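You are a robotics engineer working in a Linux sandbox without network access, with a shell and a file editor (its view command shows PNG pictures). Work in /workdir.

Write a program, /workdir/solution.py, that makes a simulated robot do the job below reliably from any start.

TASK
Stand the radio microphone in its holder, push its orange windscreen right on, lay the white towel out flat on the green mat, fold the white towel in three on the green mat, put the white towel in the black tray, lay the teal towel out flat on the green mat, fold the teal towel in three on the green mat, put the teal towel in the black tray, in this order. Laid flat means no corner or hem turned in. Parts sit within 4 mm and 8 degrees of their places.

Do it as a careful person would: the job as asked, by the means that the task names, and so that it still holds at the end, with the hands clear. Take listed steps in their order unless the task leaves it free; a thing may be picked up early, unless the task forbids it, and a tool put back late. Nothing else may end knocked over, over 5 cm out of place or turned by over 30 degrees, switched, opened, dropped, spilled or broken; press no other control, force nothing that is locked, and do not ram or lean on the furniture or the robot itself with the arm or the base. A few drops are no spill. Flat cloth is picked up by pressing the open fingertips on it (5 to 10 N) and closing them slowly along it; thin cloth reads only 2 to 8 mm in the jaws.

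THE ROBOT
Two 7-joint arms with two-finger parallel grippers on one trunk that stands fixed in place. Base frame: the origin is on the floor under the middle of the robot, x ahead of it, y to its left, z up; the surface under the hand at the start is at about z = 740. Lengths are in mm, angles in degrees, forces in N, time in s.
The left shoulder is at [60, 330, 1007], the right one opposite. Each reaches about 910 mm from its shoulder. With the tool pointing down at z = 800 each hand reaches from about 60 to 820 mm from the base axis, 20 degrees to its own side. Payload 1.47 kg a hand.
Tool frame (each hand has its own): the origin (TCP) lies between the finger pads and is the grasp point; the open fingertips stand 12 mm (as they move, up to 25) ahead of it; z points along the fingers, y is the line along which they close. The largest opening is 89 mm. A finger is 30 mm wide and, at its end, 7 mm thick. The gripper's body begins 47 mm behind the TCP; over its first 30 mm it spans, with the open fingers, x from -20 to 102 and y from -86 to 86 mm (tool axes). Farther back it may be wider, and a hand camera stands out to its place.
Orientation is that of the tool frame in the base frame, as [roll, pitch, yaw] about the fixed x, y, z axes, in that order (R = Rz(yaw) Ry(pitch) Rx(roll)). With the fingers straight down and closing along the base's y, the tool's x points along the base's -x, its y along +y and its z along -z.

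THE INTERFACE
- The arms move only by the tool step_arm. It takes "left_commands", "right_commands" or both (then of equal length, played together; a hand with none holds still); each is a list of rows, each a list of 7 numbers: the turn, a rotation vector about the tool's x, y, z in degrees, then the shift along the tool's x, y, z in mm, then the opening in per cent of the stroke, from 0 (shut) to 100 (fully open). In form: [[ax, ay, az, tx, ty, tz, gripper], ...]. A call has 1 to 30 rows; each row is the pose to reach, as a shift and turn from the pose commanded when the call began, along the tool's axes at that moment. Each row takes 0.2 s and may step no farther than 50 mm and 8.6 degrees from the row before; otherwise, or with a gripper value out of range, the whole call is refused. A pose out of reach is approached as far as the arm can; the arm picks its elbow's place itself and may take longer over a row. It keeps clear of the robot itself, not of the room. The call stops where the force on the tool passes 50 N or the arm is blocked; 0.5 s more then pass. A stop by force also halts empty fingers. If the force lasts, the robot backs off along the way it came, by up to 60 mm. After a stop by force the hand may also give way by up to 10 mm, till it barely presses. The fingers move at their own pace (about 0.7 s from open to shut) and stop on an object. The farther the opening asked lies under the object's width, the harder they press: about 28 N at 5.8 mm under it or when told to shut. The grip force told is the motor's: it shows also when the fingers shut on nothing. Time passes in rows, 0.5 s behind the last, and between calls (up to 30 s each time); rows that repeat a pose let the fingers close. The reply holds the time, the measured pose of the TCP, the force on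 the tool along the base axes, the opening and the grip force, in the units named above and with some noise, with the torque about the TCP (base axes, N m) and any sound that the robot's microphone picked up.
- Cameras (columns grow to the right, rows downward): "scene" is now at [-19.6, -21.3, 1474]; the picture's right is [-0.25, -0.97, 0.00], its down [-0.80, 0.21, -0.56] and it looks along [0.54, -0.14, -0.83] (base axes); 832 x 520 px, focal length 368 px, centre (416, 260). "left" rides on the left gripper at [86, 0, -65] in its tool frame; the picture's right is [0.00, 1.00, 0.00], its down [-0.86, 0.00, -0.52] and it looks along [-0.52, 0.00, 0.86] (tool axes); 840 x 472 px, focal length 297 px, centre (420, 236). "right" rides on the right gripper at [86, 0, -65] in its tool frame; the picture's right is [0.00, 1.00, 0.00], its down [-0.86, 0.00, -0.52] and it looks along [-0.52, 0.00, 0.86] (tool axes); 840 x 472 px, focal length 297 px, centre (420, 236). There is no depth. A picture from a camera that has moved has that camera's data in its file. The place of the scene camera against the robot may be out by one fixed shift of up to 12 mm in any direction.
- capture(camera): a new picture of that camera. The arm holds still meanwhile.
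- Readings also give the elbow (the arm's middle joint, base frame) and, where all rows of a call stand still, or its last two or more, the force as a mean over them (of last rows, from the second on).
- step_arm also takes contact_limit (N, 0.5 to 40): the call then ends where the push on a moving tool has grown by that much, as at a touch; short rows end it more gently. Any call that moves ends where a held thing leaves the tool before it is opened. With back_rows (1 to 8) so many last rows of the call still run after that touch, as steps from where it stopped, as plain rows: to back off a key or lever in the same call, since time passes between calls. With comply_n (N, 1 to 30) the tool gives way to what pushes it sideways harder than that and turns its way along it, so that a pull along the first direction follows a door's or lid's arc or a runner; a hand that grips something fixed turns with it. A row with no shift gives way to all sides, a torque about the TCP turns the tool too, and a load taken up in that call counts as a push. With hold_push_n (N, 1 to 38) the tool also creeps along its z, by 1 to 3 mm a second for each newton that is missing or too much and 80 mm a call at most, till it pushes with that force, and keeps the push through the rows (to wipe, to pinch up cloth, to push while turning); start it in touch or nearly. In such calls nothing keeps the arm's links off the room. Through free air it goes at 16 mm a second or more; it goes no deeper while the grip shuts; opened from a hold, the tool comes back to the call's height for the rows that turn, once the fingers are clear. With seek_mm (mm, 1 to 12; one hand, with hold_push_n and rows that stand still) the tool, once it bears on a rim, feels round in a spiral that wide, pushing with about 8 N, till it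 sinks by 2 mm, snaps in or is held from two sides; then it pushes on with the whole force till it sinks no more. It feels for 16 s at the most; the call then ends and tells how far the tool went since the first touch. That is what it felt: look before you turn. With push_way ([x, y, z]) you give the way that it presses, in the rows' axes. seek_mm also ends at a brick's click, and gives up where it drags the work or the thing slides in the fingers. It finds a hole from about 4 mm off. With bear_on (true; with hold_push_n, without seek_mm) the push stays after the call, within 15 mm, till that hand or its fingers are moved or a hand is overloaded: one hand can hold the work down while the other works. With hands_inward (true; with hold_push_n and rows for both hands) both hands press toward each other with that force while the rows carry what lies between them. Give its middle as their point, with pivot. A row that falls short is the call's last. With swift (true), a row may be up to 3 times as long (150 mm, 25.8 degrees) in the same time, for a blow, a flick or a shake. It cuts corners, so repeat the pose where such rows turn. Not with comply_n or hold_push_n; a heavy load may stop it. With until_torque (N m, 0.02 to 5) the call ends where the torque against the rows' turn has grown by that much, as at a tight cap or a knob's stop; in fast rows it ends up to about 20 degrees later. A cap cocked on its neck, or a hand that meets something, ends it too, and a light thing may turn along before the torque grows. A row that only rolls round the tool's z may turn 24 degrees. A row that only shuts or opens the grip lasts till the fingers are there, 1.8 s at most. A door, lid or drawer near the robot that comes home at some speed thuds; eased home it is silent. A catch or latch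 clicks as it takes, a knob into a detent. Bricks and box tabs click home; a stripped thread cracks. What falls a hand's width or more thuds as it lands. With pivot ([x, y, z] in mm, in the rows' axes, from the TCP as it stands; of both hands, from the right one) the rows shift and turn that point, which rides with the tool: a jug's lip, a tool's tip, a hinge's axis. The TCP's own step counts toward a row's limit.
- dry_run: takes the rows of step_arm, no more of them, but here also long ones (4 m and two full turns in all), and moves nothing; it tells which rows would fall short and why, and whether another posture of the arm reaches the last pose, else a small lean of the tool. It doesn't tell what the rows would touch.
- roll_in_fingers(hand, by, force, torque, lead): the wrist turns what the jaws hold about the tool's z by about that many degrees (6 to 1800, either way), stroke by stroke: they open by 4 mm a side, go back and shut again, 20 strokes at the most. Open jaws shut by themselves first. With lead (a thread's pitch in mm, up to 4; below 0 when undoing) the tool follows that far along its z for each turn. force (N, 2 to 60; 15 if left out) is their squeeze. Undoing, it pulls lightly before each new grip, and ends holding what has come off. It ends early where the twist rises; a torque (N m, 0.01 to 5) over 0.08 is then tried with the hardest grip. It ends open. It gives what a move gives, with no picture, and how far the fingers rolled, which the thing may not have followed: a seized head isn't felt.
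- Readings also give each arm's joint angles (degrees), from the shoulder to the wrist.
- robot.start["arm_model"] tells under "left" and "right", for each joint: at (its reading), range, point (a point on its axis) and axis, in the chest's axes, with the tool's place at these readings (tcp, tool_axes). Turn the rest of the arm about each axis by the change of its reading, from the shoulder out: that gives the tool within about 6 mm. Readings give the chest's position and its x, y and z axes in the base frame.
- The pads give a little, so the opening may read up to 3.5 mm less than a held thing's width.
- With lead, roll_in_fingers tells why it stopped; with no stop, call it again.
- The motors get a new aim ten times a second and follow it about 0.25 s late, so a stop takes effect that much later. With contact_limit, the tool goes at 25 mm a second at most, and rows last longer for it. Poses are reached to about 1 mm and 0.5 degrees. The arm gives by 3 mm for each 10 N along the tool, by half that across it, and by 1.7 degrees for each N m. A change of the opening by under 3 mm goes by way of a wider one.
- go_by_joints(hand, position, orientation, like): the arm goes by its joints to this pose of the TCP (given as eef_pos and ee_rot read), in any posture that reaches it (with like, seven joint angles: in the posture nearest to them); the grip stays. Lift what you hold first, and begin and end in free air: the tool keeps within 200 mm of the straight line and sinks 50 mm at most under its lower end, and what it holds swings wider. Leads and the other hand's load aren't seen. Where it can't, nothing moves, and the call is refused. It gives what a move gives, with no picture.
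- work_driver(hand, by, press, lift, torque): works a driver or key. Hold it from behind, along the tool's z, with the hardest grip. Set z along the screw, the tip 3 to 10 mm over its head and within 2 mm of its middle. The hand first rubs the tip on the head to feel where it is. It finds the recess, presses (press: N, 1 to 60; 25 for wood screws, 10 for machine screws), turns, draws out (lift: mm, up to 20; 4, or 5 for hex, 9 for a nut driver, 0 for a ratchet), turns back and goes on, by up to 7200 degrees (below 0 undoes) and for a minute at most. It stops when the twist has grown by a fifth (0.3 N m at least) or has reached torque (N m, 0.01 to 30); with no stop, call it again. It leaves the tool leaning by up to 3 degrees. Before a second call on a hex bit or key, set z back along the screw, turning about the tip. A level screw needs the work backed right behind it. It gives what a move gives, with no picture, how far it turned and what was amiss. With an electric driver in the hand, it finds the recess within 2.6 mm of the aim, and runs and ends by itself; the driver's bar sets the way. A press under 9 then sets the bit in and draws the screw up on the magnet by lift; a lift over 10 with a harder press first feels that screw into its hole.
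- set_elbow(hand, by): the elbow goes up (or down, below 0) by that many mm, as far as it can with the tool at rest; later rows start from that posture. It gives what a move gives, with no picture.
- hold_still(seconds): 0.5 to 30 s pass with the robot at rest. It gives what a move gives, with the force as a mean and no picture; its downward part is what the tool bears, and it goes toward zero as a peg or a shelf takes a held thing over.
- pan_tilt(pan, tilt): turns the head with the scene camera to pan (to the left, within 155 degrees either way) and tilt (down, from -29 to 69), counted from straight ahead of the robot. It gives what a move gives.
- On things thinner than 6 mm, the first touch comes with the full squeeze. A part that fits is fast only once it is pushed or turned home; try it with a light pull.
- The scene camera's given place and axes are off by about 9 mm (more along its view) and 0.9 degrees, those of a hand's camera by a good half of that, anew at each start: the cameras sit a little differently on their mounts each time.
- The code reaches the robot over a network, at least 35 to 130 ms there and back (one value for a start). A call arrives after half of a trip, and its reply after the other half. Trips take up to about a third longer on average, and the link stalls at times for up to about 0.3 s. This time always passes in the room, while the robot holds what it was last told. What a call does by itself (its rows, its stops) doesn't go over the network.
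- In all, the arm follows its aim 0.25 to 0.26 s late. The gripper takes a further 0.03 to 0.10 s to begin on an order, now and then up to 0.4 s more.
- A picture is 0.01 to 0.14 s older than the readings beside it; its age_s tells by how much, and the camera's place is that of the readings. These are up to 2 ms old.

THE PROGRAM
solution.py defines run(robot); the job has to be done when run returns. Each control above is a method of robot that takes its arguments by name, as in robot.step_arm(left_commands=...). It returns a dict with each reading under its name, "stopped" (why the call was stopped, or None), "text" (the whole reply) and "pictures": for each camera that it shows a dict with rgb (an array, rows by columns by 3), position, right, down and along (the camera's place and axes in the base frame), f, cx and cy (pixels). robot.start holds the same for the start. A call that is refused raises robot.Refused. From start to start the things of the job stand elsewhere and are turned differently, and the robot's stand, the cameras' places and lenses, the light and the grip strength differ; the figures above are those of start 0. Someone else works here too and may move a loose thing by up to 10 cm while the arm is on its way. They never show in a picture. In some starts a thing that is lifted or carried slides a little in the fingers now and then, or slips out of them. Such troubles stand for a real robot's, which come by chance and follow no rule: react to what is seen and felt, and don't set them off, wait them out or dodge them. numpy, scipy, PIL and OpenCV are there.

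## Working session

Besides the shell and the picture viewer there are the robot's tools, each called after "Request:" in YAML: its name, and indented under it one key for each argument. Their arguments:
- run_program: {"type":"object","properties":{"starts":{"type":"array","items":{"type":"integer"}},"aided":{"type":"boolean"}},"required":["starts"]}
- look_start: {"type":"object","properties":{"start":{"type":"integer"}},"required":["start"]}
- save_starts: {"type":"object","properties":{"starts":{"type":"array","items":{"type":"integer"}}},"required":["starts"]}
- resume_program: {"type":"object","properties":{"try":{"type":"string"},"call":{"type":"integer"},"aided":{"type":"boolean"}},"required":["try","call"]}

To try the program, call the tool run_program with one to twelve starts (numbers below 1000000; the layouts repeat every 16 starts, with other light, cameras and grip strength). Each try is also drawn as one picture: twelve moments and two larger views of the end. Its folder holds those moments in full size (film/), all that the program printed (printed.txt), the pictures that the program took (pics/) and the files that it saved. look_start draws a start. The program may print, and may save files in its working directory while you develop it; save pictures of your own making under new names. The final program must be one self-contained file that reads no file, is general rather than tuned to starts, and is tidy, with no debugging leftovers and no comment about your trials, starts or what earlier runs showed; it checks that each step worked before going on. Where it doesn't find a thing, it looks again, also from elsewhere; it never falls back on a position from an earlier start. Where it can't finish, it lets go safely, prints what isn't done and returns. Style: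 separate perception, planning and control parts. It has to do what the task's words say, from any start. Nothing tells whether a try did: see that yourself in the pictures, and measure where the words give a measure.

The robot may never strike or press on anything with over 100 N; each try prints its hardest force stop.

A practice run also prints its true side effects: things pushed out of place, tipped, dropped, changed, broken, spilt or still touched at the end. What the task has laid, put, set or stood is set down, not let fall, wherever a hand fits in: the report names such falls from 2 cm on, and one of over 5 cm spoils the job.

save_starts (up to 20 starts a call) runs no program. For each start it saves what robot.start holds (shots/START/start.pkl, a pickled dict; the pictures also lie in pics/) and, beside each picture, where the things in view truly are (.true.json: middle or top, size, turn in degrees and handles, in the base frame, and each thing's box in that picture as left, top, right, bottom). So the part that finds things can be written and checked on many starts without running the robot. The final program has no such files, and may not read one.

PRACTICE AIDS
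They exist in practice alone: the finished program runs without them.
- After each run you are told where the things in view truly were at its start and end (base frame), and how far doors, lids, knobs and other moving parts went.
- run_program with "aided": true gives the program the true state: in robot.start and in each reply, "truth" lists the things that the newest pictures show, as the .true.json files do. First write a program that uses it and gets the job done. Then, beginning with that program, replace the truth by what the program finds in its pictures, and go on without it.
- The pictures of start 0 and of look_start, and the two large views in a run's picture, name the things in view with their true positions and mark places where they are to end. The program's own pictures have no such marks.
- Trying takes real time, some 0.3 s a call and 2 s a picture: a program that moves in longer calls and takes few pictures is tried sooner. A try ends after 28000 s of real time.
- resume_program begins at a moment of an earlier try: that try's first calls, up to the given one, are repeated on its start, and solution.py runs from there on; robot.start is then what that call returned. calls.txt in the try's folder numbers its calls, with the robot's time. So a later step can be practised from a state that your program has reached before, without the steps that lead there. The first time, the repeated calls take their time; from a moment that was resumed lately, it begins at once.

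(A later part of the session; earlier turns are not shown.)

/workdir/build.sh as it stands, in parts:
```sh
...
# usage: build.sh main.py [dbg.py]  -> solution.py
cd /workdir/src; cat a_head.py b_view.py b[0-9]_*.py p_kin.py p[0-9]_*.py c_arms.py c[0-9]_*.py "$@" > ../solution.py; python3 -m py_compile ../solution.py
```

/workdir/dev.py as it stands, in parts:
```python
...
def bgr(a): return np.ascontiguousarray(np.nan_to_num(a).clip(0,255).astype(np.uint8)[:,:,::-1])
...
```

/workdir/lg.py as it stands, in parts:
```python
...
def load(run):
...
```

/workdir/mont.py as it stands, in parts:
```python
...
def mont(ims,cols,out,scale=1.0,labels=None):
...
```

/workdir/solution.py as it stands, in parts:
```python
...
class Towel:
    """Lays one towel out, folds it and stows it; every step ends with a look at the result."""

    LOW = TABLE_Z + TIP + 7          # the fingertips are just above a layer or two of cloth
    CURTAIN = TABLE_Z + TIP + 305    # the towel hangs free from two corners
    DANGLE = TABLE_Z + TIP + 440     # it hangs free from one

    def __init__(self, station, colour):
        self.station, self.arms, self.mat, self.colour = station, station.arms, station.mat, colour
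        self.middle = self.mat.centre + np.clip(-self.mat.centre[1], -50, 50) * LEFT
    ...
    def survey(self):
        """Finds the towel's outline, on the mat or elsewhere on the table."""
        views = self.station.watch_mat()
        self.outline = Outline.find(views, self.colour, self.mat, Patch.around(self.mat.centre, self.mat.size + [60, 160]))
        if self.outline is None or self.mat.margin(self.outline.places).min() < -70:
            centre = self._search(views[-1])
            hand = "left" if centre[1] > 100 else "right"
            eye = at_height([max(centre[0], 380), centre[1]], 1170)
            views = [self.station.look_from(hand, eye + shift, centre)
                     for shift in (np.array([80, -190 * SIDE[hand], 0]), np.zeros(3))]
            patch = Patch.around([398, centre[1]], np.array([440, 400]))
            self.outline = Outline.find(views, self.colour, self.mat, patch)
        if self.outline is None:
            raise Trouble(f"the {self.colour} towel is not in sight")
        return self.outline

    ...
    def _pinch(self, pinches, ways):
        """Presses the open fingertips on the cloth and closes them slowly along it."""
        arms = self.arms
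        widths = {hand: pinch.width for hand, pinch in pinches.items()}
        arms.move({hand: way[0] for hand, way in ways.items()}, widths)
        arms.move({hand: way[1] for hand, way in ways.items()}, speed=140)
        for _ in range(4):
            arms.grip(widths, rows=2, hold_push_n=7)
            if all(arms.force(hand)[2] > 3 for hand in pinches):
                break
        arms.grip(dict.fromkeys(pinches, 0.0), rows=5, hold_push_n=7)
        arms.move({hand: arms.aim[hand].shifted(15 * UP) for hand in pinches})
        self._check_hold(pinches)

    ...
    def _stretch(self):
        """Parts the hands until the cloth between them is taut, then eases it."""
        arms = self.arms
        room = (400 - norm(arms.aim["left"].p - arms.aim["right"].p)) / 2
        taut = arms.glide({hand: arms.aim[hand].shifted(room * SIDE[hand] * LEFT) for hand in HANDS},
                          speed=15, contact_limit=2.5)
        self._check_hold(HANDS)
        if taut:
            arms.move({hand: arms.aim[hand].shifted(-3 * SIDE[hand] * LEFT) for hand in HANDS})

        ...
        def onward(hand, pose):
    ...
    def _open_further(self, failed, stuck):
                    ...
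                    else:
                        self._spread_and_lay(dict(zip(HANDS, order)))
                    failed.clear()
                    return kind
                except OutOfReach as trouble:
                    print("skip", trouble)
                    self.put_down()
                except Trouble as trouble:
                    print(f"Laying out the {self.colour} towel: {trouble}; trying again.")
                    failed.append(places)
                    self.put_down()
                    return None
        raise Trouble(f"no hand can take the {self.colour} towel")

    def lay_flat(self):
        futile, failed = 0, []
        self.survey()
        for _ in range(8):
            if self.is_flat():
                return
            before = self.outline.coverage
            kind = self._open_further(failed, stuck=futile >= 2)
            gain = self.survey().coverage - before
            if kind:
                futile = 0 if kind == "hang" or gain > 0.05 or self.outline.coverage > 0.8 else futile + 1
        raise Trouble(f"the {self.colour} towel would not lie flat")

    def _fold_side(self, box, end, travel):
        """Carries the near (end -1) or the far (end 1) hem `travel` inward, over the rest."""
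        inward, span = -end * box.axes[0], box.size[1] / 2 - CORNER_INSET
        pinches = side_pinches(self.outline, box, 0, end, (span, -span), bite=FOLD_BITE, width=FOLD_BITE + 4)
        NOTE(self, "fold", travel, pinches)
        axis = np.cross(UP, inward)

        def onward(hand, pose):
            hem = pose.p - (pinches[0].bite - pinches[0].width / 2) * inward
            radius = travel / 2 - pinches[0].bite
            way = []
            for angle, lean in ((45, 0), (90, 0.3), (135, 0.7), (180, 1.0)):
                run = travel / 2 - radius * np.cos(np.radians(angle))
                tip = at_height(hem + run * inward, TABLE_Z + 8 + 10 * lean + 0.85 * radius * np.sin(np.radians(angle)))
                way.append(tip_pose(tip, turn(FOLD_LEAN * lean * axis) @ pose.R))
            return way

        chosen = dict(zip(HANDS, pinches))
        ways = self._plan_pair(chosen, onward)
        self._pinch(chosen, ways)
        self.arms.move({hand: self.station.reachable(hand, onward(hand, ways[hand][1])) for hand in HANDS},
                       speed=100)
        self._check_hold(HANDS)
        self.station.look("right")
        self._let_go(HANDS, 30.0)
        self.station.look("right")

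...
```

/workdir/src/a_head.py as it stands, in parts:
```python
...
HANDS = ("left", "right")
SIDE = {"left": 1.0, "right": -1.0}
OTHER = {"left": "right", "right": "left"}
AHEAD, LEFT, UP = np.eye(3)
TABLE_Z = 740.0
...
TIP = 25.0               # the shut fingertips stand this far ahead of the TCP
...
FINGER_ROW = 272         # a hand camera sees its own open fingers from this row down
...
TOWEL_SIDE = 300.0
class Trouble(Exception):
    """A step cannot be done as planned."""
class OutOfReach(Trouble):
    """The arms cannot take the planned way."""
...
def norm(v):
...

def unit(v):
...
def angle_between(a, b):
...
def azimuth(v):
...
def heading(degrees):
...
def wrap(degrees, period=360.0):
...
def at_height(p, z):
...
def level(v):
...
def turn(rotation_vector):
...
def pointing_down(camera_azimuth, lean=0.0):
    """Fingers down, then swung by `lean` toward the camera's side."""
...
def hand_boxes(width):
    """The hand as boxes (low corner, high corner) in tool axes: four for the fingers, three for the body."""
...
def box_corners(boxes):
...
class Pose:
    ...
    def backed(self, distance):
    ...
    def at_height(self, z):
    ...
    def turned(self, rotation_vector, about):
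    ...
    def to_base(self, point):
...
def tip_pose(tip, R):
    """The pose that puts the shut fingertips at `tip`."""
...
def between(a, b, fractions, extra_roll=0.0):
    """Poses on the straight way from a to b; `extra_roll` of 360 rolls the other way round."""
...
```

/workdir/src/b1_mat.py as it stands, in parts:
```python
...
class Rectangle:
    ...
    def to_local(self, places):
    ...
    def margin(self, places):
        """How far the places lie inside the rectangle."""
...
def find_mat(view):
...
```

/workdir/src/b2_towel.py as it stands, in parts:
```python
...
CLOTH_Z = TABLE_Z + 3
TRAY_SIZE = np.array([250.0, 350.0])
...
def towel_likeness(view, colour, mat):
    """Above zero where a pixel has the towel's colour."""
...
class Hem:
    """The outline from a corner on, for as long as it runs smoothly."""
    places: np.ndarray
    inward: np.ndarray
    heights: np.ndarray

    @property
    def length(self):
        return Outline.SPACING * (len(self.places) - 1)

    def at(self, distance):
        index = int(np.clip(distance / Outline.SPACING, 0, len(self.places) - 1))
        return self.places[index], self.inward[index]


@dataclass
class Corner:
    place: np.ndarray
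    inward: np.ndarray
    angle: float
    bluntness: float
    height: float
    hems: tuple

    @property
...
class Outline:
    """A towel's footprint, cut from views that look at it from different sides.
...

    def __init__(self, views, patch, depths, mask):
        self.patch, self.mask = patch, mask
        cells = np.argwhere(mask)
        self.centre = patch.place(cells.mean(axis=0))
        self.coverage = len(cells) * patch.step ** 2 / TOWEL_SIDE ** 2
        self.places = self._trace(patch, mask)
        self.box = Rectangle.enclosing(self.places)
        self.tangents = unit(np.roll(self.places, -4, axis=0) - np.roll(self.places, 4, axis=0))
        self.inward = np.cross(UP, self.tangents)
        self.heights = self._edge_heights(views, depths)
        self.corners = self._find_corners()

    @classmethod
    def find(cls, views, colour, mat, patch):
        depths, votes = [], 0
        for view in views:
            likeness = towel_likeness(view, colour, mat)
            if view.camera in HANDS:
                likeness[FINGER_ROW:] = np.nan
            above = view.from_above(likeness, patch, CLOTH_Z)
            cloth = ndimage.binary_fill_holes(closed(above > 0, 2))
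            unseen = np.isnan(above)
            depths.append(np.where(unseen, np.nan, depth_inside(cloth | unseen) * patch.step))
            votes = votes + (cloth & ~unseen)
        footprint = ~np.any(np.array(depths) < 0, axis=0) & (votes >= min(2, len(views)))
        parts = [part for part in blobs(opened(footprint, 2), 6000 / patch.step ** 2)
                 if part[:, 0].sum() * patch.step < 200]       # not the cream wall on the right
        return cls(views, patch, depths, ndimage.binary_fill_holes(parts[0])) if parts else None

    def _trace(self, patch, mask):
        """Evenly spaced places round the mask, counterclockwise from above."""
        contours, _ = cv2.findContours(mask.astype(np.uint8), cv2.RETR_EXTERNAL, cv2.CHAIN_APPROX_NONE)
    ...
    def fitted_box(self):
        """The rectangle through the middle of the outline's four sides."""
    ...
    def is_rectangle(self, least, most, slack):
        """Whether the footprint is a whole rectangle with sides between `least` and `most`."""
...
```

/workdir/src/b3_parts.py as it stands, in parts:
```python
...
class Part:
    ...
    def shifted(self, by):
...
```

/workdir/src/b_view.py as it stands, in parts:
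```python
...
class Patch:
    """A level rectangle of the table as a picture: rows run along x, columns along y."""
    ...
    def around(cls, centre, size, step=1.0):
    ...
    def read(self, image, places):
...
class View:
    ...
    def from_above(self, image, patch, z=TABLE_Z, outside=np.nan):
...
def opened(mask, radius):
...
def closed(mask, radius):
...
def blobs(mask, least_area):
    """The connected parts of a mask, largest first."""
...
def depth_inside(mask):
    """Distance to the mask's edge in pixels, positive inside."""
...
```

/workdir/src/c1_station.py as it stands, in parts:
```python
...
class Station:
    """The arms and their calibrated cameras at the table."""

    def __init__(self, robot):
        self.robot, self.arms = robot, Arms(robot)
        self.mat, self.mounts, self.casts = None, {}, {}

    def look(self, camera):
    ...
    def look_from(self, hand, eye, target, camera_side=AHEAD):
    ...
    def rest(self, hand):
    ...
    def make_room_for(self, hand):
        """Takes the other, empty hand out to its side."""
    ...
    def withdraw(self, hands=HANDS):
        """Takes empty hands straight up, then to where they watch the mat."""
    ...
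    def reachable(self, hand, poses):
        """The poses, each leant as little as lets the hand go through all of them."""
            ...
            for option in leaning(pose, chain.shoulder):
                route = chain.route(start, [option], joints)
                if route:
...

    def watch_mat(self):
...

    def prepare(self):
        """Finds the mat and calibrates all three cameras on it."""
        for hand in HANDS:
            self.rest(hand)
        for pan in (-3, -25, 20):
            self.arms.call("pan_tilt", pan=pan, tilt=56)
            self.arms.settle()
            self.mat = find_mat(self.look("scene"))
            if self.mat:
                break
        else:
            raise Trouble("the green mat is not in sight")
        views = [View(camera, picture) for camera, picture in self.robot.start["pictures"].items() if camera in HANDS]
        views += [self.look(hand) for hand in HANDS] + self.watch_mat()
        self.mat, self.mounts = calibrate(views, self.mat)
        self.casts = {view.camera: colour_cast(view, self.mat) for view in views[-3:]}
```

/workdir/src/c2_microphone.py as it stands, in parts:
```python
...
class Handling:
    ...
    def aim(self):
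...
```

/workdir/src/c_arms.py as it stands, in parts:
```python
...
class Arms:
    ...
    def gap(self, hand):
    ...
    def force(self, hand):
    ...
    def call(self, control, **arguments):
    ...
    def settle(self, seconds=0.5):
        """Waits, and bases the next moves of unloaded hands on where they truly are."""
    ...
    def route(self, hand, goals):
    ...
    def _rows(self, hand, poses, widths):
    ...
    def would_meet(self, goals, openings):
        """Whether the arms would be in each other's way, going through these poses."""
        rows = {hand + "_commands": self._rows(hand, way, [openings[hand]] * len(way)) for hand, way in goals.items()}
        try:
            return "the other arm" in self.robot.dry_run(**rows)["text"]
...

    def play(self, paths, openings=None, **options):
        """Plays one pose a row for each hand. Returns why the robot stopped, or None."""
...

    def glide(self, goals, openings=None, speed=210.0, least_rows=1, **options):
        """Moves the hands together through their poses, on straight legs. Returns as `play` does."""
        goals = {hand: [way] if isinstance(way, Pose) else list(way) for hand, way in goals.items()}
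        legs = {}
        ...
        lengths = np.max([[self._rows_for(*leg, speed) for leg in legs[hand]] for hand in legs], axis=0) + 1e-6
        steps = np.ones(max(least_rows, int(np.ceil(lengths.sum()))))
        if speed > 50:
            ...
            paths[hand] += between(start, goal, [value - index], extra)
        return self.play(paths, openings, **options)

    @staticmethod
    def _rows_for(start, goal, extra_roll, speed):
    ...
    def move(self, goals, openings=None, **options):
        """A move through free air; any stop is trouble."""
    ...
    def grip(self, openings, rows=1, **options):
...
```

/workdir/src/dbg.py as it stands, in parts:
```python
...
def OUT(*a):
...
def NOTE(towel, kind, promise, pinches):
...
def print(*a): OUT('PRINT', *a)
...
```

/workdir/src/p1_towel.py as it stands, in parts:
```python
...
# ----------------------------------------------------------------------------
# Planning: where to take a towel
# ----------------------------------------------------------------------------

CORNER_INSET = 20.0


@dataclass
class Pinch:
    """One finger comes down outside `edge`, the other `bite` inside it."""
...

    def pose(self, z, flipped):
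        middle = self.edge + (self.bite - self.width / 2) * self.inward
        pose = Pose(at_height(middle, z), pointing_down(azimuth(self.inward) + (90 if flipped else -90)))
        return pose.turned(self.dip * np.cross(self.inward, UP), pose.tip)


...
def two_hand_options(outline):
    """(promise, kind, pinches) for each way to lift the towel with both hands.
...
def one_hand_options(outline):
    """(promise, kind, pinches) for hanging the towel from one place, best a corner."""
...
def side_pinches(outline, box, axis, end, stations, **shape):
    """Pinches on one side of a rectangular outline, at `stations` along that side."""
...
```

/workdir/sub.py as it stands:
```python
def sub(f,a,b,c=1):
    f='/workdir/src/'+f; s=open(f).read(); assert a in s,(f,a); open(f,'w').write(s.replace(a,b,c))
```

```bash
cd /workdir && grep -A2 " dry .*fall short" runs/*/trace.txt | cut -c1-400; grep -n "def \|^class " src/b3_parts.py
```

```text
runs/008_start10/trace.txt:#72 dry left hand would fall short: row 1, 2 (row 1: joint 7 at its end (1 is at the shoulder); short by 56.0 mm and 13.0 degrees; another posture of the arm 
runs/008_start10/trace.txt-#73 step30 t=126/333  L [343.9, -76.9, 919.7] q-11,15,69,119,-15,54,-61 f[0.1, 0.3, -0.1] gap 52.5/0 R [540.3, -186.3, 918.6] q14,8,1,116,4,55,30 f[-0.4, 0.3, 0.7] gap 52.8/0 
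runs/008_start10/trace.txt-#74 step9 t=129/337  L [307.9, -130.5, 870.7] q4,34,66,111,-36,59,-97 f[-0.3, 0.3, 0.1] gap 42.0/0 R [557.2, -139.9, 870.1] q17,18,4,111,-1,51,20 f[0.0, 0.0, 0.2] gap 42.0/0 
--
runs/008_start10/trace.txt:#244 dry right hand would fall short: row 1, 2 (row 1: the arm would meet the robot's body; short by 18.0 mm and 3.0 degrees; another posture of the arm reache
runs/008_start10/trace.txt-#245 step30 t=463/1385  L [536.3, 62.8, 918.5] q14,16,16,106,-1,57,45 f[0.5, 0.2, -0.1] gap 53.1/0 R [342.3, -55.3, 918.1] q37,-13,6,140,5,51,-91 f[-0.3, 0.3, -0.5] gap 53.3/0 
runs/008_start10/trace.txt-#246 step9 t=466/1388  L [550.9, 46.3, 870.5] q15,25,17,101,-8,55,31 f[0.1, 0.6, -0.2] gap 41.6/0 R [304.9, 24.8, 869.2] q45,1,10,134,0,46,-133 f[0.6, 0.2, 0.0] gap 41.8/0 
--
runs/008_start13/trace.txt:#165 dry left hand would fall short: row 1, 2 (row 1: the arm would meet the robot's body; short by 24.0 mm and 4.0 degrees; another posture of the arm reaches
runs/008_start13/trace.txt-#166 step30 t=366/1098  L [335.9, 4.3, 923.1] q146,-74,-71,127,-66,90,-32 f[-0.4, 0.6, -0.2] gap 54.1/0 R [527.8, -133.4, 923.6] q72,14,-54,114,19,58,31 f[-0.5, -0.1, 0.0] gap 54.1/0 
runs/008_start13/trace.txt-#167 step10 t=369/1101  L [293.0, -62.3, 869.0] q164,-78,-79,122,-74,93,-86 f[-0.7, -0.4, -0.2] gap 41.8/0 R [543.0, -92.1, 871.0] q67,26,-46,108,22,55,13 f[0.1, 0.7, 1.2] gap 41.7/0 
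--
runs/008_start14/trace.txt:#89 dry left hand would fall short: row 1, 2 (row 1: joint 7 at its end (1 is at the shoulder); short by 77.0 mm and 15.0 degrees; another posture of the arm 
runs/008_start14/trace.txt-#90 step30 t=171/481  L [331.2, -123.3, 919.1] q40,12,20,112,-3,53,-68 f[-0.2, 0.0, -0.2] gap 52.5/0 R [534.2, -235.9, 919.0] q-2,5,12,119,4,55,26 f[-0.6, 0.1, 0.2] gap 52.6/0 
runs/008_start14/trace.txt-#91 step9 t=174/485  L [292.4, -188.2, 870.2] q44,26,25,101,-13,56,-112 f[-1.1, 0.9, 0.1] gap 41.3/0 R [548.8, -202.5, 869.7] q1,14,14,118,-4,49,18 f[-0.3, 0.3, -0.2] gap 42.0/0 
--
runs/008_start14/trace.txt:#240 dry left hand would fall short: row 1, 2 (row 1: the arm would meet the robot's body; short by 6.0 mm and 2.0 degrees; another posture of the arm reaches 
runs/008_start14/trace.txt-#241 step30 t=467/1402  L [337.0, 77.4, 915.4] q67,-18,-25,143,-6,51,-83 f[-0.7, -0.2, 0.0] gap 52.3/0 R [476.9, -137.2, 914.1] q119,-31,-88,124,-33,60,107 f[0.2, -0.7, 0.6] gap 51.5/0 
runs/008_start14/trace.txt-#242 step8 t=470/1405  L [304.2, 66.3, 871.3] q75,-14,-28,148,-9,46,-125 f[-0.1, 0.2, 1.1] gap 42.9/0 R [476.9, -84.6, 868.8] q141,-33,-104,120,-39,58,108 f[0.3, 0.9, -0.2] gap 41.7/0 
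18:class Part:
23:    def at(self, height):
27:    def length(self):
31:    def centre(self):
35:    def top(self):
39:    def tilt(self):
43:    def frame(self):
46:    def shifted(self, by):
49:    def upright_within(self, degrees):
53:    def carried(self, start, end):
57:    def rings(self, spacing=4.0, count=48):
64:    def extent(self, directions):
71:def orangeness(view):
76:def darkness(view):
80:def agreed(views, masks, patch, z):
87:def silhouette_edges(view, part, reach):
121:def fit_to_edges(part, views, reaches=(14, 11, 9, 6, 4, 2.5, 2.5), jaws=None):
131:        def moved(values):
134:        def misfit(values):
147:def tangent_planes(view, likeness, place, radius):
167:def fit_windscreen(views, centre, axes):
176:    def placed(values):
179:    def misfit(values):
187:def find_windscreen(views, patch):
195:def best_fit(guesses, views, least_share=0.5, jaws=None):
208:def with_neighbours(part, *ways):
212:def is_still_there(part, views):
217:def find_held(expected, jaws, views):
228:def find_holder(views, patch):
238:def shows_band(microphone, views):
252:def find_lying_microphone(views, patch):
273:def find_standing_microphone(views, holder):
282:def find_board(views, patch):
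294:class Kit:
302:    def parts(self):
306:    def missing(self):
309:    def _is_over_holder(self, part, height, slack):
313:    def is_covered(self):
316:    def stands(self):
319:    def complete_from(self, views, patch):
```

```bash
cd /workdir && cp src/c3_towel.py tmp/c3_old.py && cp src/p1_towel.py tmp/p1_old.py && python3 - <<'E'
from sub import sub
sub('c_arms.py','''        rows = {hand + "_commands": self._rows(hand, way, [openings[hand]] * len(way)) for hand, way in goals.items()}
        try:''','''        rows = {hand + "_commands": self._rows(hand, path[::-(len(path) // 30 + 1)][::-1], itertools.repeat(openings[hand]))
                for hand, path in self._paths(goals, 240.0).items()}
        try:''')
sub('c_arms.py','''    def glide(self, goals, openings=None, speed=210.0, least_rows=1, **options):
        """Moves the hands together through their poses, on straight legs. Returns as `play` does."""
''','''    def glide(self, goals, openings=None, speed=210.0, **options):
        """Moves the hands together through their poses, on straight legs. Returns as `play` does."""
        return self.play(self._paths(goals, speed), openings, **options)

    def _paths(self, goals, speed):
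''')
sub('c_arms.py','''np.ones(max(least_rows, int(np.ceil(lengths.sum()))))''','''np.ones(int(np.ceil(lengths.sum())))''')
sub('c_arms.py','''        return self.play(paths, openings, **options)

    @staticmethod''','''        return paths

    @staticmethod''')
sub('c1_station.py','''route = chain.route(start, [option], joints)''','''route = chain.route(start, [option], joints, empty=not way and self.arms.opening[hand] > 1)''')
sub('c1_station.py','''        self.mat, self.mounts, self.casts = None, {}, {}
''','''        self.mat, self.tray, self.mounts, self.casts = None, None, {}, {}
''')
sub('c1_station.py','''    def prepare(self):
        """Finds the mat and calibrates all three cameras on it."""
        for hand in HANDS:
            self.rest(hand)
        for pan in (-3, -25, 20):
            self.arms.call("pan_tilt", pan=pan, tilt=56)
            self.arms.settle()
            self.mat = find_mat(self.look("scene"))
            if self.mat:
                break
        else:
            raise Trouble("the green mat is not in sight")
''','''    def _turn_head(self, pan):
        self.arms.call("pan_tilt", pan=pan, tilt=56)
        self.arms.settle()

    def _seek(self, finder, name):
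        """Looks for a thing with the head: straight ahead, then to either side."""
        found = finder(self.look("scene"))
        for pan in (22, -25):
            if found is None:
                self._turn_head(pan)
                found = finder(self.look("scene"))
                self._turn_head(self.PAN)
        if found is None:
            raise Trouble(f"{name} is not in sight")
        return found

    def locate_tray(self):
        self.tray = self._seek(find_tray, "the black tray")
        return self.tray

    def prepare(self):
        """Finds the mat, calibrates all three cameras on it and finds the tray."""
        for hand in HANDS:
            self.rest(hand)
        self._turn_head(self.PAN)
        self.mat = self._seek(find_mat, "the green mat")
''')
sub('c1_station.py','''for view in views[-3:]}
''','''for view in views[-3:]}
        self.locate_tray()
''')
sub('c1_station.py','''at the table."""
''','''at the table."""

    PAN = -3
''')
sub('b2_towel.py','''    def __init__(self, views, patch, depths, mask):
        self.patch, self.mask = patch, mask
''','''    def __init__(self, views, patch, depths, mask, other_cloth):
        self.patch, self.mask, self.other_cloth = patch, mask, other_cloth
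''')
sub('b2_towel.py','''    @classmethod
    def find(cls, views, colour, mat, patch):
        depths, votes = [], 0
        for view in views:
            likeness = towel_likeness(view, colour, mat)
            if view.camera in HANDS:
                likeness[FINGER_ROW:] = np.nan
            above = view.from_above(likeness, patch, CLOTH_Z)
            cloth = ndimage.binary_fill_holes(closed(above > 0, 2))
            unseen = np.isnan(above)
            depths.append(np.where(unseen, np.nan, depth_inside(cloth | unseen) * patch.step))
            votes = votes + (cloth & ~unseen)
        footprint = ~np.any(np.array(depths) < 0, axis=0) & (votes >= min(2, len(views)))
        parts = [part for part in blobs(opened(footprint, 2), 6000 / patch.step ** 2)
                 if part[:, 0].sum() * patch.step < 200]       # not the cream wall on the right
        return cls(views, patch, depths, ndimage.binary_fill_holes(parts[0])) if parts else None
''','''    @classmethod
    def find(cls, views, colour, mat, patch):
        footprint, depths = cloth_footprint(views, colour, mat, patch)
        parts = [part for part in blobs(opened(footprint, 2), 6000 / patch.step ** 2)
                 if part[:, 0].sum() * patch.step < 200]       # not the cream wall on the right
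        if not parts:
            return None
        other_cloth = cloth_footprint(views, "teal" if colour == "white" else "white", mat, patch)[0]
        return cls(views, patch, depths, ndimage.binary_fill_holes(parts[0]), opened(other_cloth, 6))
''')
sub('b2_towel.py','''@dataclass
class Hem:''','''def cloth_footprint(views, colour, mat, patch):
    """Where on the patch all views see the colour, and for each view how deep inside it each place lies."""
    depths, votes = [], 0
    for view in views:
        likeness = towel_likeness(view, colour, mat)
        if view.camera in HANDS:
            likeness[FINGER_ROW:] = np.nan
        above = view.from_above(likeness, patch, CLOTH_Z)
        cloth = ndimage.binary_fill_holes(closed(above > 0, 2))
        unseen = np.isnan(above)
        depths.append(np.where(unseen, np.nan, depth_inside(cloth | unseen) * patch.step))
        votes = votes + (cloth & ~unseen)
    return ~np.any(np.array(depths) < 0, axis=0) & (votes >= min(2, len(views))), depths


@dataclass
class Hem:''')
sub('p1_towel.py','''# Planning: where to take a towel
''','''# Planning: where to take a towel and how to move it
''')
sub('p1_towel.py','''CORNER_INSET = 20.0
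''','''CORNER_INSET = 20.0
LOW = TABLE_Z + TIP + 7          # height of the TCP with the fingertips just above a layer or two of cloth
CURTAIN = TABLE_Z + TIP + 305    # with the towel hanging free from two corners
DANGLE = TABLE_Z + TIP + 440     # with it hanging free from one
''')
sub('p1_towel.py','''    def pose(self, z, flipped):
        middle = self.edge + (self.bite - self.width / 2) * self.inward
        pose = Pose(at_height(middle, z), pointing_down(azimuth(self.inward) + (90 if flipped else -90)))
        return pose.turned(self.dip * np.cross(self.inward, UP), pose.tip)
''','''    @property
    def middle(self):
        return self.edge + (self.bite - self.width / 2) * self.inward

    def poses(self):
        """The hand just above the cloth, with its camera to either side."""
        for side in (90, -90):
            pose = Pose(at_height(self.middle, LOW + 0.4 * self.dip), pointing_down(azimuth(self.inward) + side))
            yield pose.turned(self.dip * np.cross(self.inward, UP), pose.tip)

    def has_room(self, pose, outline, mat, tray):
        """Whether the fingers land on the table, off the tray's rim and other cloth, and the hand clears tubs and walls."""
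        corners = pose.to_base(box_corners(hand_boxes(self.width)))
        fingers, (ahead, aside) = corners[[0, 2]], np.moveaxis(mat.to_local(corners), -1, 0)
        return bool(abs(mat.to_local(fingers)[..., 0] + 30).max() < 215 and abs(tray.margin(fingers)).min() > 14
                    and not outline.patch.read(outline.other_cloth, fingers).any()
                    and np.all(abs(aside) < np.where(ahead > 180, 340, 750)))
''')
s=open('src/p1_towel.py').read().rstrip('\n')+'''


def hanging_way(hand, pose, mat):
    """Hangs the towel from one hand beside the mat, then draws it out across the mat."""
    start = mat.centre + (240 if hand == "left" else -400) * LEFT - 15 * AHEAD
    end = mat.centre - 190 * SIDE[hand] * LEFT - 15 * AHEAD
    trailing = pointing_down(0)
    return [Pose(at_height(0.7 * pose.p + 0.3 * start, 1120), pose.R), Pose(at_height(start, DANGLE), trailing),
            Pose(at_height(0.93 * end + 0.07 * start, LOW + 20), trailing), Pose(at_height(end, LOW + 3), trailing)]


def spreading_way(hand, pose, pinches, middle):
    """Turns the line between the hands across the mat as they rise, then draws the towel out toward its held edge."""
    line = level(pinches["left"].middle - pinches["right"].middle)
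    centre = pinches["right"].middle + line / 2
    twist = wrap(90 - azimuth(line))
    forward = AHEAD * (-1 if (turn(twist * UP) @ sum(pinch.inward for pinch in pinches.values()))[0] > 0 else 1)
    camera = azimuth(pose.R[:, 0]) + twist
    if abs(wrap(camera - 90, 180)) < 50:
        camera -= wrap(camera - 90, 180)
    slack_span = np.clip(norm(line) - 24, min(norm(line), 170), 300)
    way, fractions = [pose.at_height(880)], (1 / 3, 2 / 3, 1)
    for f, rising in zip(fractions, between(way[0], Pose(CURTAIN * UP, pointing_down(camera)), fractions)):
        half = SIDE[hand] * heading(azimuth(line) + f * twist) * (norm(line) + f * (slack_span - norm(line))) / 2
        way.append(Pose(at_height(centre + f * (middle - 195 * forward - centre) + half, rising.p[2]), rising.R))
    return way + [way[-1].shifted(run * forward).at_height(z) for run, z in ((280, LOW + 18), (320, LOW))]


def folding_way(pose, pinch, travel):
    """An arc that brings the pinched hem `travel` inward, once it has sprung flat."""
    radius, way = travel / 2 - pinch.bite, []
    for angle, rise in ((45, 8), (90, 11), (135, 15), (180, 18)):
        run = travel / 2 - radius * np.cos(np.radians(angle))
        height = TABLE_Z + rise + 0.85 * radius * np.sin(np.radians(angle))
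        way.append(tip_pose(at_height(pinch.edge + run * pinch.inward, height), pose.R))
    return way


def stowing_way(pose, strip, tray, slot):
    """Lifts the strip, carries it over its slot in the tray and lowers it."""
    there = pose.turned((tray.yaw - strip.yaw) * UP, strip.centre).shifted(tray.to_base([slot, 0]) - strip.centre)
    return [pose.at_height(860), there.at_height(860), there.at_height(LOW + 6)]


'''
open('src/p1_towel.py','w').write(s)
E
cat > src/c3_towel.py <<'E'

# ----------------------------------------------------------------------------
# Control: the towels
# ----------------------------------------------------------------------------

class ClothHands:
    """Pinches, stretches and releases cloth with one hand or both."""

    def __init__(self, station):
        self.station, self.arms = station, station.arms

    def plan(self, outline, pinches, onward):
        """For each hand its way to its pinch, from which it can go on through `onward(hand, pose)`."""
        station, choices = self.station, []
        for hand, pinch in pinches.items():
            apart = pinch.edge - (pinches[OTHER[hand]].edge if len(pinches) > 1 else self.arms.chain[hand].shoulder)
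            choices.append([])
            for pose in pinch.poses():
                if pinch.has_room(pose, outline, station.mat, station.tray):
                    with contextlib.suppress(OutOfReach):
                        way = station.reachable(hand, [pose.at_height(870), pose] + onward(hand, pose))
                        lean = angle_between(way[1].R[:, 2], pose.R[:, 2])
                        choices[-1].append((lean / 4 - pose.R[:, 0] @ (unit(level(apart)) + 0.4 * AHEAD), way))
        for choice in sorted(itertools.product(*choices), key=lambda choice: sum(cost for cost, _ in choice)):
            ways = {hand: way for hand, (_, way) in zip(pinches, choice)}
            if len(ways) == 1 or not self.arms.would_meet(ways, {hand: pinches[hand].width for hand in ways}):
                return {hand: way[:2] for hand, way in ways.items()}
        raise OutOfReach("the hands cannot get at the towel")

    def pinch(self, pinches, ways):
        """Presses the open fingertips on the cloth and closes them slowly along it."""
        arms = self.arms
        widths = {hand: pinch.width for hand, pinch in pinches.items()}
        arms.move({hand: way[0] for hand, way in ways.items()}, widths)
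        arms.move({hand: way[1] for hand, way in ways.items()}, speed=140)
        for _ in range(4):
            arms.grip(widths, rows=2, hold_push_n=7)
            if all(arms.force(hand)[2] > 3 for hand in pinches):
                break
        arms.grip(dict.fromkeys(pinches, 0.0), rows=5, hold_push_n=7)
        self.carry({hand: [arms.aim[hand].shifted(15 * UP)] for hand in pinches})

    def holds(self, hand):
        return self.arms.opening[hand] < 1 <= self.arms.gap(hand)

    def _check_hold(self, hands):
        for hand in hands:
            if not self.holds(hand):
                raise Trouble(f"the {hand} hand does not hold the towel")

    def carry(self, ways, speed=210):
        self.arms.move({hand: self.station.reachable(hand, way) for hand, way in ways.items()}, speed=speed)
        self._check_hold(ways)

    def stretch(self):
        """Parts the hands until the cloth between them is taut, then eases it."""
        arms = self.arms
        room = (400 - norm(arms.aim["left"].p - arms.aim["right"].p)) / 2
        taut = arms.glide({hand: arms.aim[hand].shifted(room * SIDE[hand] * LEFT) for hand in HANDS},
                          speed=15, contact_limit=2.5)
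        self._check_hold(HANDS)
        if taut:
            arms.move({hand: arms.aim[hand].shifted(-3 * SIDE[hand] * LEFT) for hand in HANDS})

    def let_go(self, hands, width=44.0, sweep=np.zeros(3)):
        arms = self.arms
        arms.grip(dict.fromkeys(hands, width), rows=2)
        arms.move({hand: self.station.reachable(hand, [arms.aim[hand].shifted(sweep), arms.aim[hand].shifted(sweep).backed(70)])
                   for hand in hands}, speed=120 if sweep.any() else 210)

    def put_down(self, place):
        """Lowers whatever cloth is still held onto `place`, and opens the hands."""
        arms = self.arms
        arms.settle()
        holding = [hand for hand in HANDS if self.holds(hand) and arms.aim[hand].p[2] > LOW + 30]
        if len(holding) == 1:
            self.station.withdraw([OTHER[holding[0]]])
        if holding:
            shift = level(place - np.mean([arms.aim[hand].p for hand in holding], axis=0))
            lifted = {hand: arms.aim[hand].at_height(max(arms.aim[hand].p[2], CURTAIN if norm(shift) > 250 else 0))
                      for hand in holding}
            with contextlib.suppress(Trouble):
                self.carry({hand: [pose, pose.shifted(shift), pose.shifted(shift - 90 * AHEAD).at_height(LOW + 25)]
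                            for hand, pose in lifted.items()})
        shut = [hand for hand in HANDS if arms.opening[hand] < 1]
        if shut:
            self.let_go(shut)


class Towel:
    """Lays one towel out, folds it and stows it; every step ends with a look at the result."""

    def __init__(self, station, colour, slot):
        self.station, self.hands, self.mat = station, ClothHands(station), station.mat
        self.colour, self.slot = colour, slot
        self.middle = self.mat.centre + np.clip(-self.mat.centre[1], -50, 50) * LEFT
        self.outline = None

    # -- seeing ---------------------------------------------------------------

    def survey(self):
        """Finds the towel's outline, on the mat or elsewhere on the table."""
        views = self.station.watch_mat()
        self.outline = Outline.find(views, self.colour, self.mat, Patch.around(self.mat.centre, self.mat.size + [60, 160]))
        if self.outline is None or self.mat.margin(self.outline.places).min() < -70:
            self._look_closely(self._search(views[-1]))
        return self.outline

    def _search(self, scene):
        table = Patch.around([398, self.mat.centre[1] - 85], np.array([432, 1450]), step=2)
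        found = Outline.find([scene], self.colour, self.mat, table)
        for hand in reversed(HANDS):
            if found is None:
                target = self.mat.centre + 480 * SIDE[hand] * LEFT - 30 * AHEAD
                found = Outline.find([self.station.look_from(hand, target + 500 * UP, target)], self.colour, self.mat, table)
        if found is None:
            raise Trouble(f"the {self.colour} towel is not in sight")
        return found.centre

    def _look_closely(self, centre):
        hand = "left" if centre[1] > 100 else "right"
        eye = np.array([max(centre[0], 380), max(centre[1], self.mat.centre[1] - 640), 1170])
        views = [self.station.look_from(hand, eye + shift, centre)
                 for shift in (np.array([80, -190 * SIDE[hand], 0]), np.zeros(3))]
        self.outline = Outline.find(views, self.colour, self.mat, Patch.around([398, centre[1]], np.array([440, 420])))
        if self.outline is None:
            raise Trouble(f"the {self.colour} towel is not in sight")

    def _is_flat(self):
        return (self.outline.is_rectangle(TOWEL_SIDE - 10, TOWEL_SIDE + 15, slack=10)
                and self.mat.margin(self.outline.places).min() > 0)

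    def is_stowed(self):
        self.station.withdraw()
        tray = self.station.locate_tray()
        self._look_closely(tray.to_base([self.slot, 0]))
        NOTE(self, "end", tray.margin(self.outline.places).min(), [])
        return tray.margin(self.outline.places).min() > -10 and self.outline.is_rectangle([65, 245], [135, 325], slack=28)

    # -- laying out -----------------------------------------------------------

    def _hang_and_lay(self, pinch):
        hand = "left" if pinch.edge[1] > self.mat.centre[1] + 230 else "right"
        approach = self.hands.plan(self.outline, {hand: pinch}, lambda hand, pose: hanging_way(hand, pose, self.mat))
        self.station.make_room_for(hand)
        self.hands.pinch({hand: pinch}, approach)
        way = hanging_way(hand, approach[hand][0], self.mat)
        self.hands.carry({hand: way[:2]})
        self.hands.carry({hand: way[2:]}, speed=170)
        self.hands.let_go([hand])

    def _spread_and_lay(self, pinches):
        arms = self.station.arms
        approach = self.hands.plan(self.outline, pinches, lambda hand, pose: spreading_way(hand, pose, pinches, self.middle))
        self.hands.pinch(pinches, approach)
        ways = {hand: spreading_way(hand, approach[hand][1], pinches, self.middle) for hand in HANDS}
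        self.hands.carry({hand: way[:-2] for hand, way in ways.items()})
        self.hands.stretch()
        self.hands.carry({hand: [pose.shifted((arms.aim[hand].p - pose.p) * LEFT) for pose in way[-2:]]
                          for hand, way in ways.items()}, speed=150)
        self.hands.let_go(HANDS)

    def _open_further(self, failed, stuck):
        """Carries out the most promising lift that the arms can make and that has not just failed twice."""
        options = list(one_hand_options(self.outline))
        if self.mat.margin(self.outline.centre) > 40:
            options += [option for option in two_hand_options(self.outline) if option[0] > (0.85 if stuck else 0.2)]
        for promise, kind, pinches in sorted(options, key=lambda option: -option[0]):
            pinches = sorted(pinches, key=lambda pinch: -pinch.edge[1])
            places = np.array([pinch.middle for pinch in pinches])
            if sum(len(old) == len(places) and norm((old - places).mean(axis=0)) < 20 for old in failed) >= 2:
                continue
            NOTE(self, kind, promise, pinches)
            either_way = len(pinches) == 2 and np.ptp(places[:, 1]) < 60
            for order in [pinches, pinches[::-1]][:1 + either_way]:
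                try:
                    if kind == "hang":
                        self._hang_and_lay(order[0])
                    else:
                        self._spread_and_lay(dict(zip(HANDS, order)))
                    failed.clear()
                    return kind
                except OutOfReach as trouble:
                    OUT("skip", trouble)
                    if any(map(self.hands.holds, HANDS)):
                        failed.append(places)
                        self.hands.put_down(self.middle)
                        return None
                except Trouble as trouble:
                    print(f"Laying out the {self.colour} towel: {trouble}; trying again.")
                    failed.append(places)
                    self.hands.put_down(self.middle)
                    return None
        raise Trouble(f"no hand can take the {self.colour} towel")

    def lay_flat(self):
        futile, failed = 0, []
        self.survey()
        for _ in range(14):
            if self._is_flat():
                break
            before = self.outline.coverage
            kind = self._open_further(failed, stuck=futile >= 2)
            gain = self.survey().coverage - before
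            if kind:
                futile = 0 if kind == "hang" or gain > 0.05 or self.outline.coverage > 0.8 else futile + 1
        if not self._is_flat():
            raise Trouble(f"the {self.colour} towel would not lie flat")

    # -- folding and stowing --------------------------------------------------

    def _fold_side(self, end, travel):
        """Carries the near (end -1) or the far (end 1) hem `travel` inward, over the rest."""
        box = self.outline.fitted_box()
        span = box.size[1] / 2 - CORNER_INSET
        pinches = dict(zip(HANDS, side_pinches(self.outline, box, 0, end, (span, -span), bite=30.0, width=34.0)))
        NOTE(self, "fold", travel, pinches.values())
        approach = self.hands.plan(self.outline, pinches, lambda hand, pose: folding_way(pose, pinches[hand], travel))
        self.hands.pinch(pinches, approach)
        self.hands.carry({hand: folding_way(approach[hand][1], pinches[hand], travel) for hand in HANDS}, speed=100)
        self.hands.let_go(HANDS, 30.0, VAR("sweep") * (pinches["left"].inward + 0.15 * UP))
        self.survey()

    def fold(self):
        self._fold_side(-1, 171)
        if not self.outline.is_rectangle([180, 280], [215, 315], slack=17):
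            raise Trouble(f"the first fold of the {self.colour} towel is awry")
        self._fold_side(1, self.outline.fitted_box().size[0] - 10 + VAR("extra"))
        if not self.outline.is_rectangle([78, 275], [120, 315], slack=17):
            raise Trouble(f"the second fold of the {self.colour} towel is awry")

    def stow(self):
        strip, tray = self.outline.fitted_box(), self.station.locate_tray()
        pinches = {hand: side_pinches(self.outline, strip, 1, SIDE[hand], [0], bite=48.0, width=54.0, dip=8.0)[0]
                   for hand in HANDS}
        NOTE(self, "stow", 0, pinches.values())
        self.hands.pinch(pinches, self.hands.plan(self.outline, pinches,
                                                  lambda hand, pose: stowing_way(pose, strip, tray, self.slot)))
        taken = dict(self.station.arms.aim)
        self.hands.carry({hand: stowing_way(taken[hand], strip, tray, self.slot)[:2] for hand in HANDS}, speed=130)
        tray = self.station.locate_tray()
        self.hands.carry({hand: stowing_way(taken[hand], strip, tray, self.slot)[1:] for hand in HANDS}, speed=100)
        self.hands.let_go(HANDS, 50.0)
        if not self.is_stowed():
            raise Trouble(f"the {self.colour} towel does not lie folded in the tray")


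E
grep -n "least_rows" src/*.py; grep -n "capture scene" runs/008_start10/trace.txt | tail -3; grep -n -A12 ">> teal stow" runs/008_start10/trace.txt | cut -c1-220
```

```text
374:#353 capture scene [98]
375:#354 capture scene [99]
385:#363 capture scene [101]
376:>> teal stow 0.00 cov 0.30 box [ 93.4 289.3] dev 5 [[462, -215, 756], [379, -214, 763], [394, 79, 778], [465, 77, 752]] 0.34 778.0
377-#355 dry every row is in reach
378-#356 step15 t=674/2074  L [425.6, 52.9, 868.0] q57,6,-20,128,3,47,35 f[0.5, 0.2, -0.6] gap 66.4/0 R [425.9, -183.8, 871.4] q15,-6,7,141,1,45,21 f[0.3, 0.1, 0.1] gap 66.5/0 
379-#357 step6 t=675/2077  L [426.5, 52.6, 771.0] q58,19,-20,130,13,32,28 f[1.0, 0.0, 1.0] gap 66.4/0 R [425.7, -183.1, 773.9] q15,8,7,145,-2,27,24 f[-0.1, 0.1, 0.2] gap 66.5/0 
380-#358 step2 t=676/2080 {'hold_push_n': 7} L [426.4, 52.0, 768.5] q58,19,-20,130,13,32,27 f[-0.0, 0.3, 3.2] gap 66.8/1 R [426.0, -182.8, 769.9] q15,9,7,145,-2,26,24 f[-0.4, -0.2, 2.4] gap 66.5/0 
381-#359 step2 t=677/2083 {'hold_push_n': 7} L [426.6, 51.6, 768.1] q58,20,-20,130,14,32,27 f[-1.1, 0.0, 4.4] gap 66.8/1 R [426.0, -182.4, 768.9] q15,9,7,145,-2,26,24 f[-1.2, -0.3, 5.2] gap 66.8/2 
382-#360 step5 t=681/2097 {'hold_push_n': 7} L [426.8, 41.4, 774.9] q58,19,-19,130,14,31,27 f[-0.1, -10.3, 7.4] gap 10.4/27 R [429.0, -173.5, 775.9] q15,8,8,145,-1,25,23 f[-0.2, 10.8, 7.8] gap 16.0/27 
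383-#361 step3 t=682/2103  L [424.9, 41.7, 785.4] q58,17,-20,130,12,33,28 f[0.0, -16.6, -0.5] gap 9.8/25 R [426.3, -173.9, 785.8] q15,6,8,145,-0,28,22 f[-1.1, 16.8, 0.1] gap 15.1/25 
384-#362 step5 t=684/2110  L [425.7, 40.7, 847.8] q60,9,-22,128,6,43,32 f[0.0, -15.3, 0.4] gap 9.8/26 R [427.9, -174.2, 847.1] q15,-3,8,142,2,40,21 f[-0.1, 15.9, 0.1] gap 15.1/25 
385-#363 capture scene [101]
386-#364 capture right [102]
387-#365 step24 t=689/2137  L [270.8, 469.6, 784.2] q18,-33,-65,168,-49,40,-2 f[-0.2, -14.6, 0.4] gap 9.3/25 R [275.6, 255.1, 780.1] q54,43,20,90,-18,48,82 f[0.1, 13.1, 9.7] gap 15.1/24 
388-#366 step2 t=692/2152  L [269.6, 465.5, 784.0] q18,-34,-64,168,-49,41,-2 f[0.2, -0.2, 0.4] gap 49.5/0 R [275.1, 258.5, 783.0] q54,43,20,90,-18,48,82 f[0.2, 0.2, 0.5] gap 49.7/0 
```

```bash
cd /workdir && wc -l src/c3_towel.py src/p1_towel.py && grep -n "locate_tray\|def has_room\|def cloth_footprint\|def _paths" src/*.py | head; grep -A9 ">> white stow" runs/008_start14/trace.txt | cut -c1-220 | tail -5; python3 - <<'E'
from t8 import *
ims=[]
for run,n in (('008_start10',363),):
    V,mat=views(run,[n,n+1]); ims+=[cv2.resize(bgr(v.rgb),(832,500)) for v in V]
V,mat=views('008_start10',range(366,400)); ims+=[cv2.resize(bgr(v.rgb),(832,500)) for v in V]
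L=[e for e in load('008_start14') if e['cam']=='note' and e['kind']=='end'][0]
V,mat=views('008_start14',[L['n']]); ims+=[cv2.resize(bgr(v.rgb),(832,500)) for v in V]
mont(ims,2,'tmp/a.png',0.8)
E
```

```text
  247 src/c3_towel.py
  149 src/p1_towel.py
  396 total
src/b2_towel.py:23:def cloth_footprint(views, colour, mat, patch):
src/c1_station.py:95:    def locate_tray(self):
src/c1_station.py:109:        self.locate_tray()
src/c3_towel.py:135:        tray = self.station.locate_tray()
src/c3_towel.py:233:        strip, tray = self.outline.fitted_box(), self.station.locate_tray()
src/c3_towel.py:241:        tray = self.station.locate_tray()
src/c_arms.py:100:    def _paths(self, goals, speed):
src/p1_towel.py:46:    def has_room(self, pose, outline, mat, tray):
#166 step2 t=312/933 {'hold_push_n': 7} L [429.1, 61.8, 767.1] q47,17,-12,135,25,26,12 f[-0.3, 0.5, 3.7] gap 54.2/1 R [425.2, -195.4, 767.5] q57,10,-37,147,33,26,-7 f[-0.9, 0.4, 3.1] gap 54.1/1 
#167 step5 t=315/955 {'hold_push_n': 7} L [430.2, 51.2, 771.9] q47,17,-11,134,26,26,11 f[-0.2, -10.2, 8.7] gap 12.4/26 R [426.9, -185.8, 770.9] q57,10,-36,146,34,26,-8 f[-0.3, 10.5, 8.2] gap 13.8/25 
#168 step3 t=317/963  L [427.6, 51.6, 781.6] q48,15,-12,134,24,27,13 f[1.0, -15.4, -0.3] gap 11.8/24 R [424.9, -186.7, 781.4] q58,7,-38,147,28,27,-4 f[-0.8, 14.9, 0.6] gap 13.8/24 
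#169 step5 t=318/972  L [427.7, 51.6, 845.8] q49,6,-14,133,16,37,20 f[0.5, -14.1, 0.2] gap 11.8/24 R [426.1, -186.3, 847.4] q58,-7,-40,146,7,37,14 f[0.1, 14.5, 0.6] gap 13.5/24 
#170 capture scene [50]
```

View /workdir/tmp/a.png

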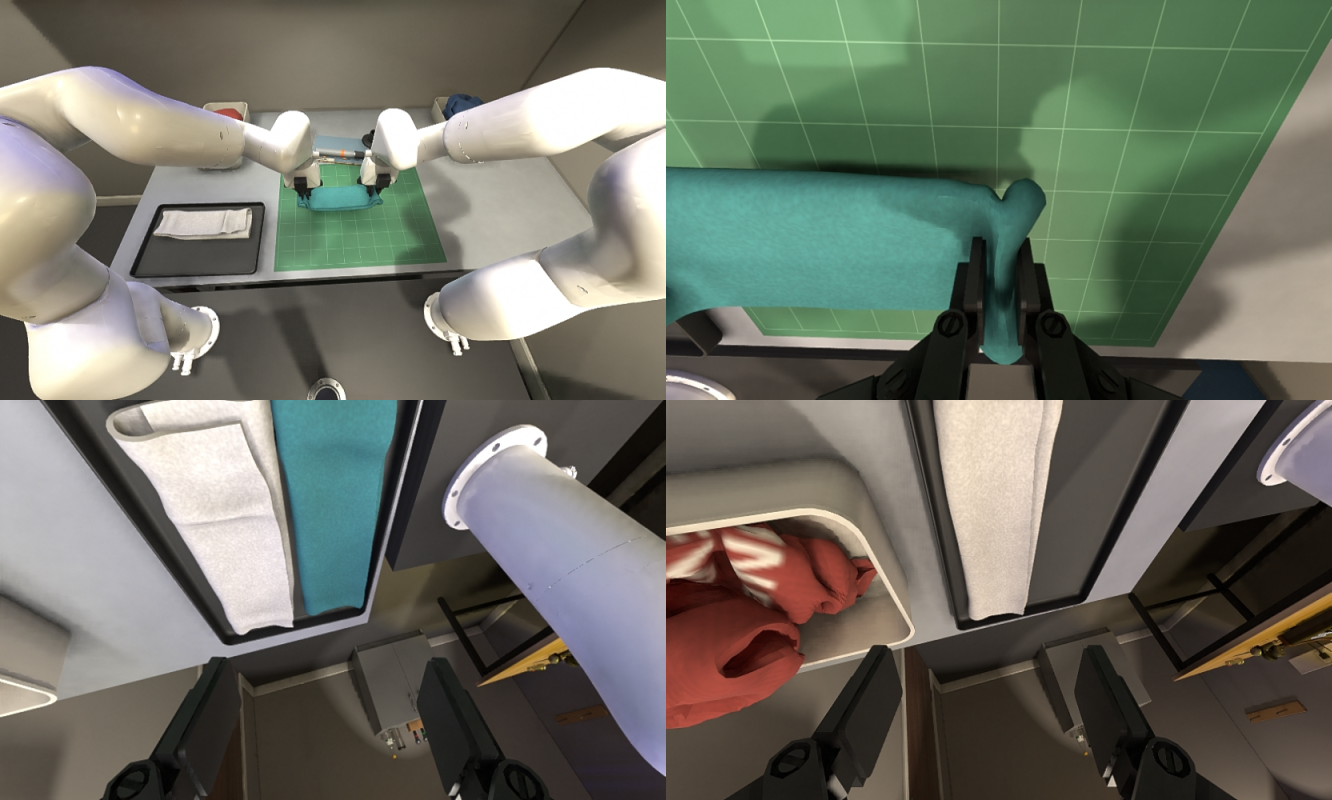

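```bash
cd /workdir && python3 - <<'E'
from t8 import *
ims=[]
for i in range(16):
    s,T=start(i); my=T['green mat']['top'][1]; t=T['black tray']; tray=Rectangle(at_height(t['centre'],740),wrap(t['yaw']+90,180),TRAY_SIZE)
    print(i,my,t['centre'][0],t['centre'][1]-my,tray.yaw,[(tray.to_base([55+105,e*120])-[0,my,0])[:2].round() for e in (1,-1)])
L=[e for e in load('008_start14') if e['cam']=='note' and e['kind']=='end'][0]
V,mat=views('008_start14',[L['n'],170]); print([v.camera for v in V],mat.centre)
P=Patch.around([680,mat.centre[1]+490],np.array([300,300]))
for v in V:
  for z in (820,835,850,865):
    im=bgr(v.from_above(v.rgb,P,z))[::-1,::-1].copy(); im[230,::4]=255;im[210,::4]=255; ims.append(im)
mont(ims,4,'tmp/a.png',1)
E
```

```text
0 -170.0 327.0 427.0 1.0 [array([485., 550.]), array([489., 310.])]
1 -70.0 338.0 486.0 -1.0 [array([500., 603.]), array([496., 363.])]
2 -120.0 384.0 500.0 -5.0 [array([554., 606.]), array([533., 367.])]
3 -120.0 333.0 457.0 1.0 [array([491., 580.]), array([495., 340.])]
4 -70.0 338.0 476.0 3.0 [array([492., 604.]), array([504., 365.])]
5 -70.0 373.0 509.0 -16.0 [array([560., 580.]), array([494., 350.])]
6 -120.0 355.0 499.0 2.0 [array([511., 625.]), array([519., 385.])]
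7 -170.0 331.0 449.0 -1.0 [array([493., 566.]), array([489., 326.])]
8 -120.0 333.0 458.0 3.0 [array([487., 586.]), array([499., 347.])]
9 -70.0 335.0 443.0 1.0 [array([493., 566.]), array([497., 326.])]
10 -120.0 332.0 480.0 -1.0 [array([494., 597.]), array([490., 357.])]
11 -20.0 437.0 514.0 8.0 [array([579., 655.]), array([612., 417.])]Traceback (most recent call last):
  File "<stdin>", line 4, in <module>
KeyError: 'black tray'
```

View /workdir/tmp/a.png

```text
The path /workdir/tmp/a.png does not exist. Please provide a valid path.
```

```bash
cd /workdir && python3 - <<'E'
from t8 import *
ims=[]
for i in range(12,16):
    T=[e for e in load('008_start%d'%i) if 'truth' in e][-1]['truth']; my=T['green mat']['top'][1]; t=T['black tray']; tray=Rectangle(at_height(t['centre'],740),wrap(t['yaw']+90,180),TRAY_SIZE)
    print(i,my,t['centre'][0],t['centre'][1]-my,tray.yaw,[(tray.to_base([55+105,e*120])-[0,my,0])[:2].round() for e in (1,-1)])
L=[e for e in load('008_start14') if e['cam']=='note' and e['kind']=='end'][0]
V,mat=views('008_start14',[L['n'],170]); print([v.camera for v in V],mat.centre)
P=Patch.around([680,mat.centre[1]+490],np.array([300,300]))
for v in V:
  for z in (820,835,850,865):
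    im=bgr(v.from_above(v.rgb,P,z))[::-1,::-1].copy(); im[230,::4]=255;im[210,::4]=255; ims.append(im)
mont(ims,4,'tmp/a.png',1)
E
```

```text
12 -20.0 415.0 514.0 3.0 [array([569., 642.]), array([581., 403.])]
13 -20.0 335.0 450.0 0.0 [array([495., 570.]), array([495., 330.])]
14 -120.0 448.0 515.0 -1.0 [array([610., 632.]), array([606., 392.])]
15 -70.0 396.0 503.0 -13.0 [array([579., 584.]), array([525., 350.])]
['scene', 'left'] [ 425.2 -120.   740. ]
```

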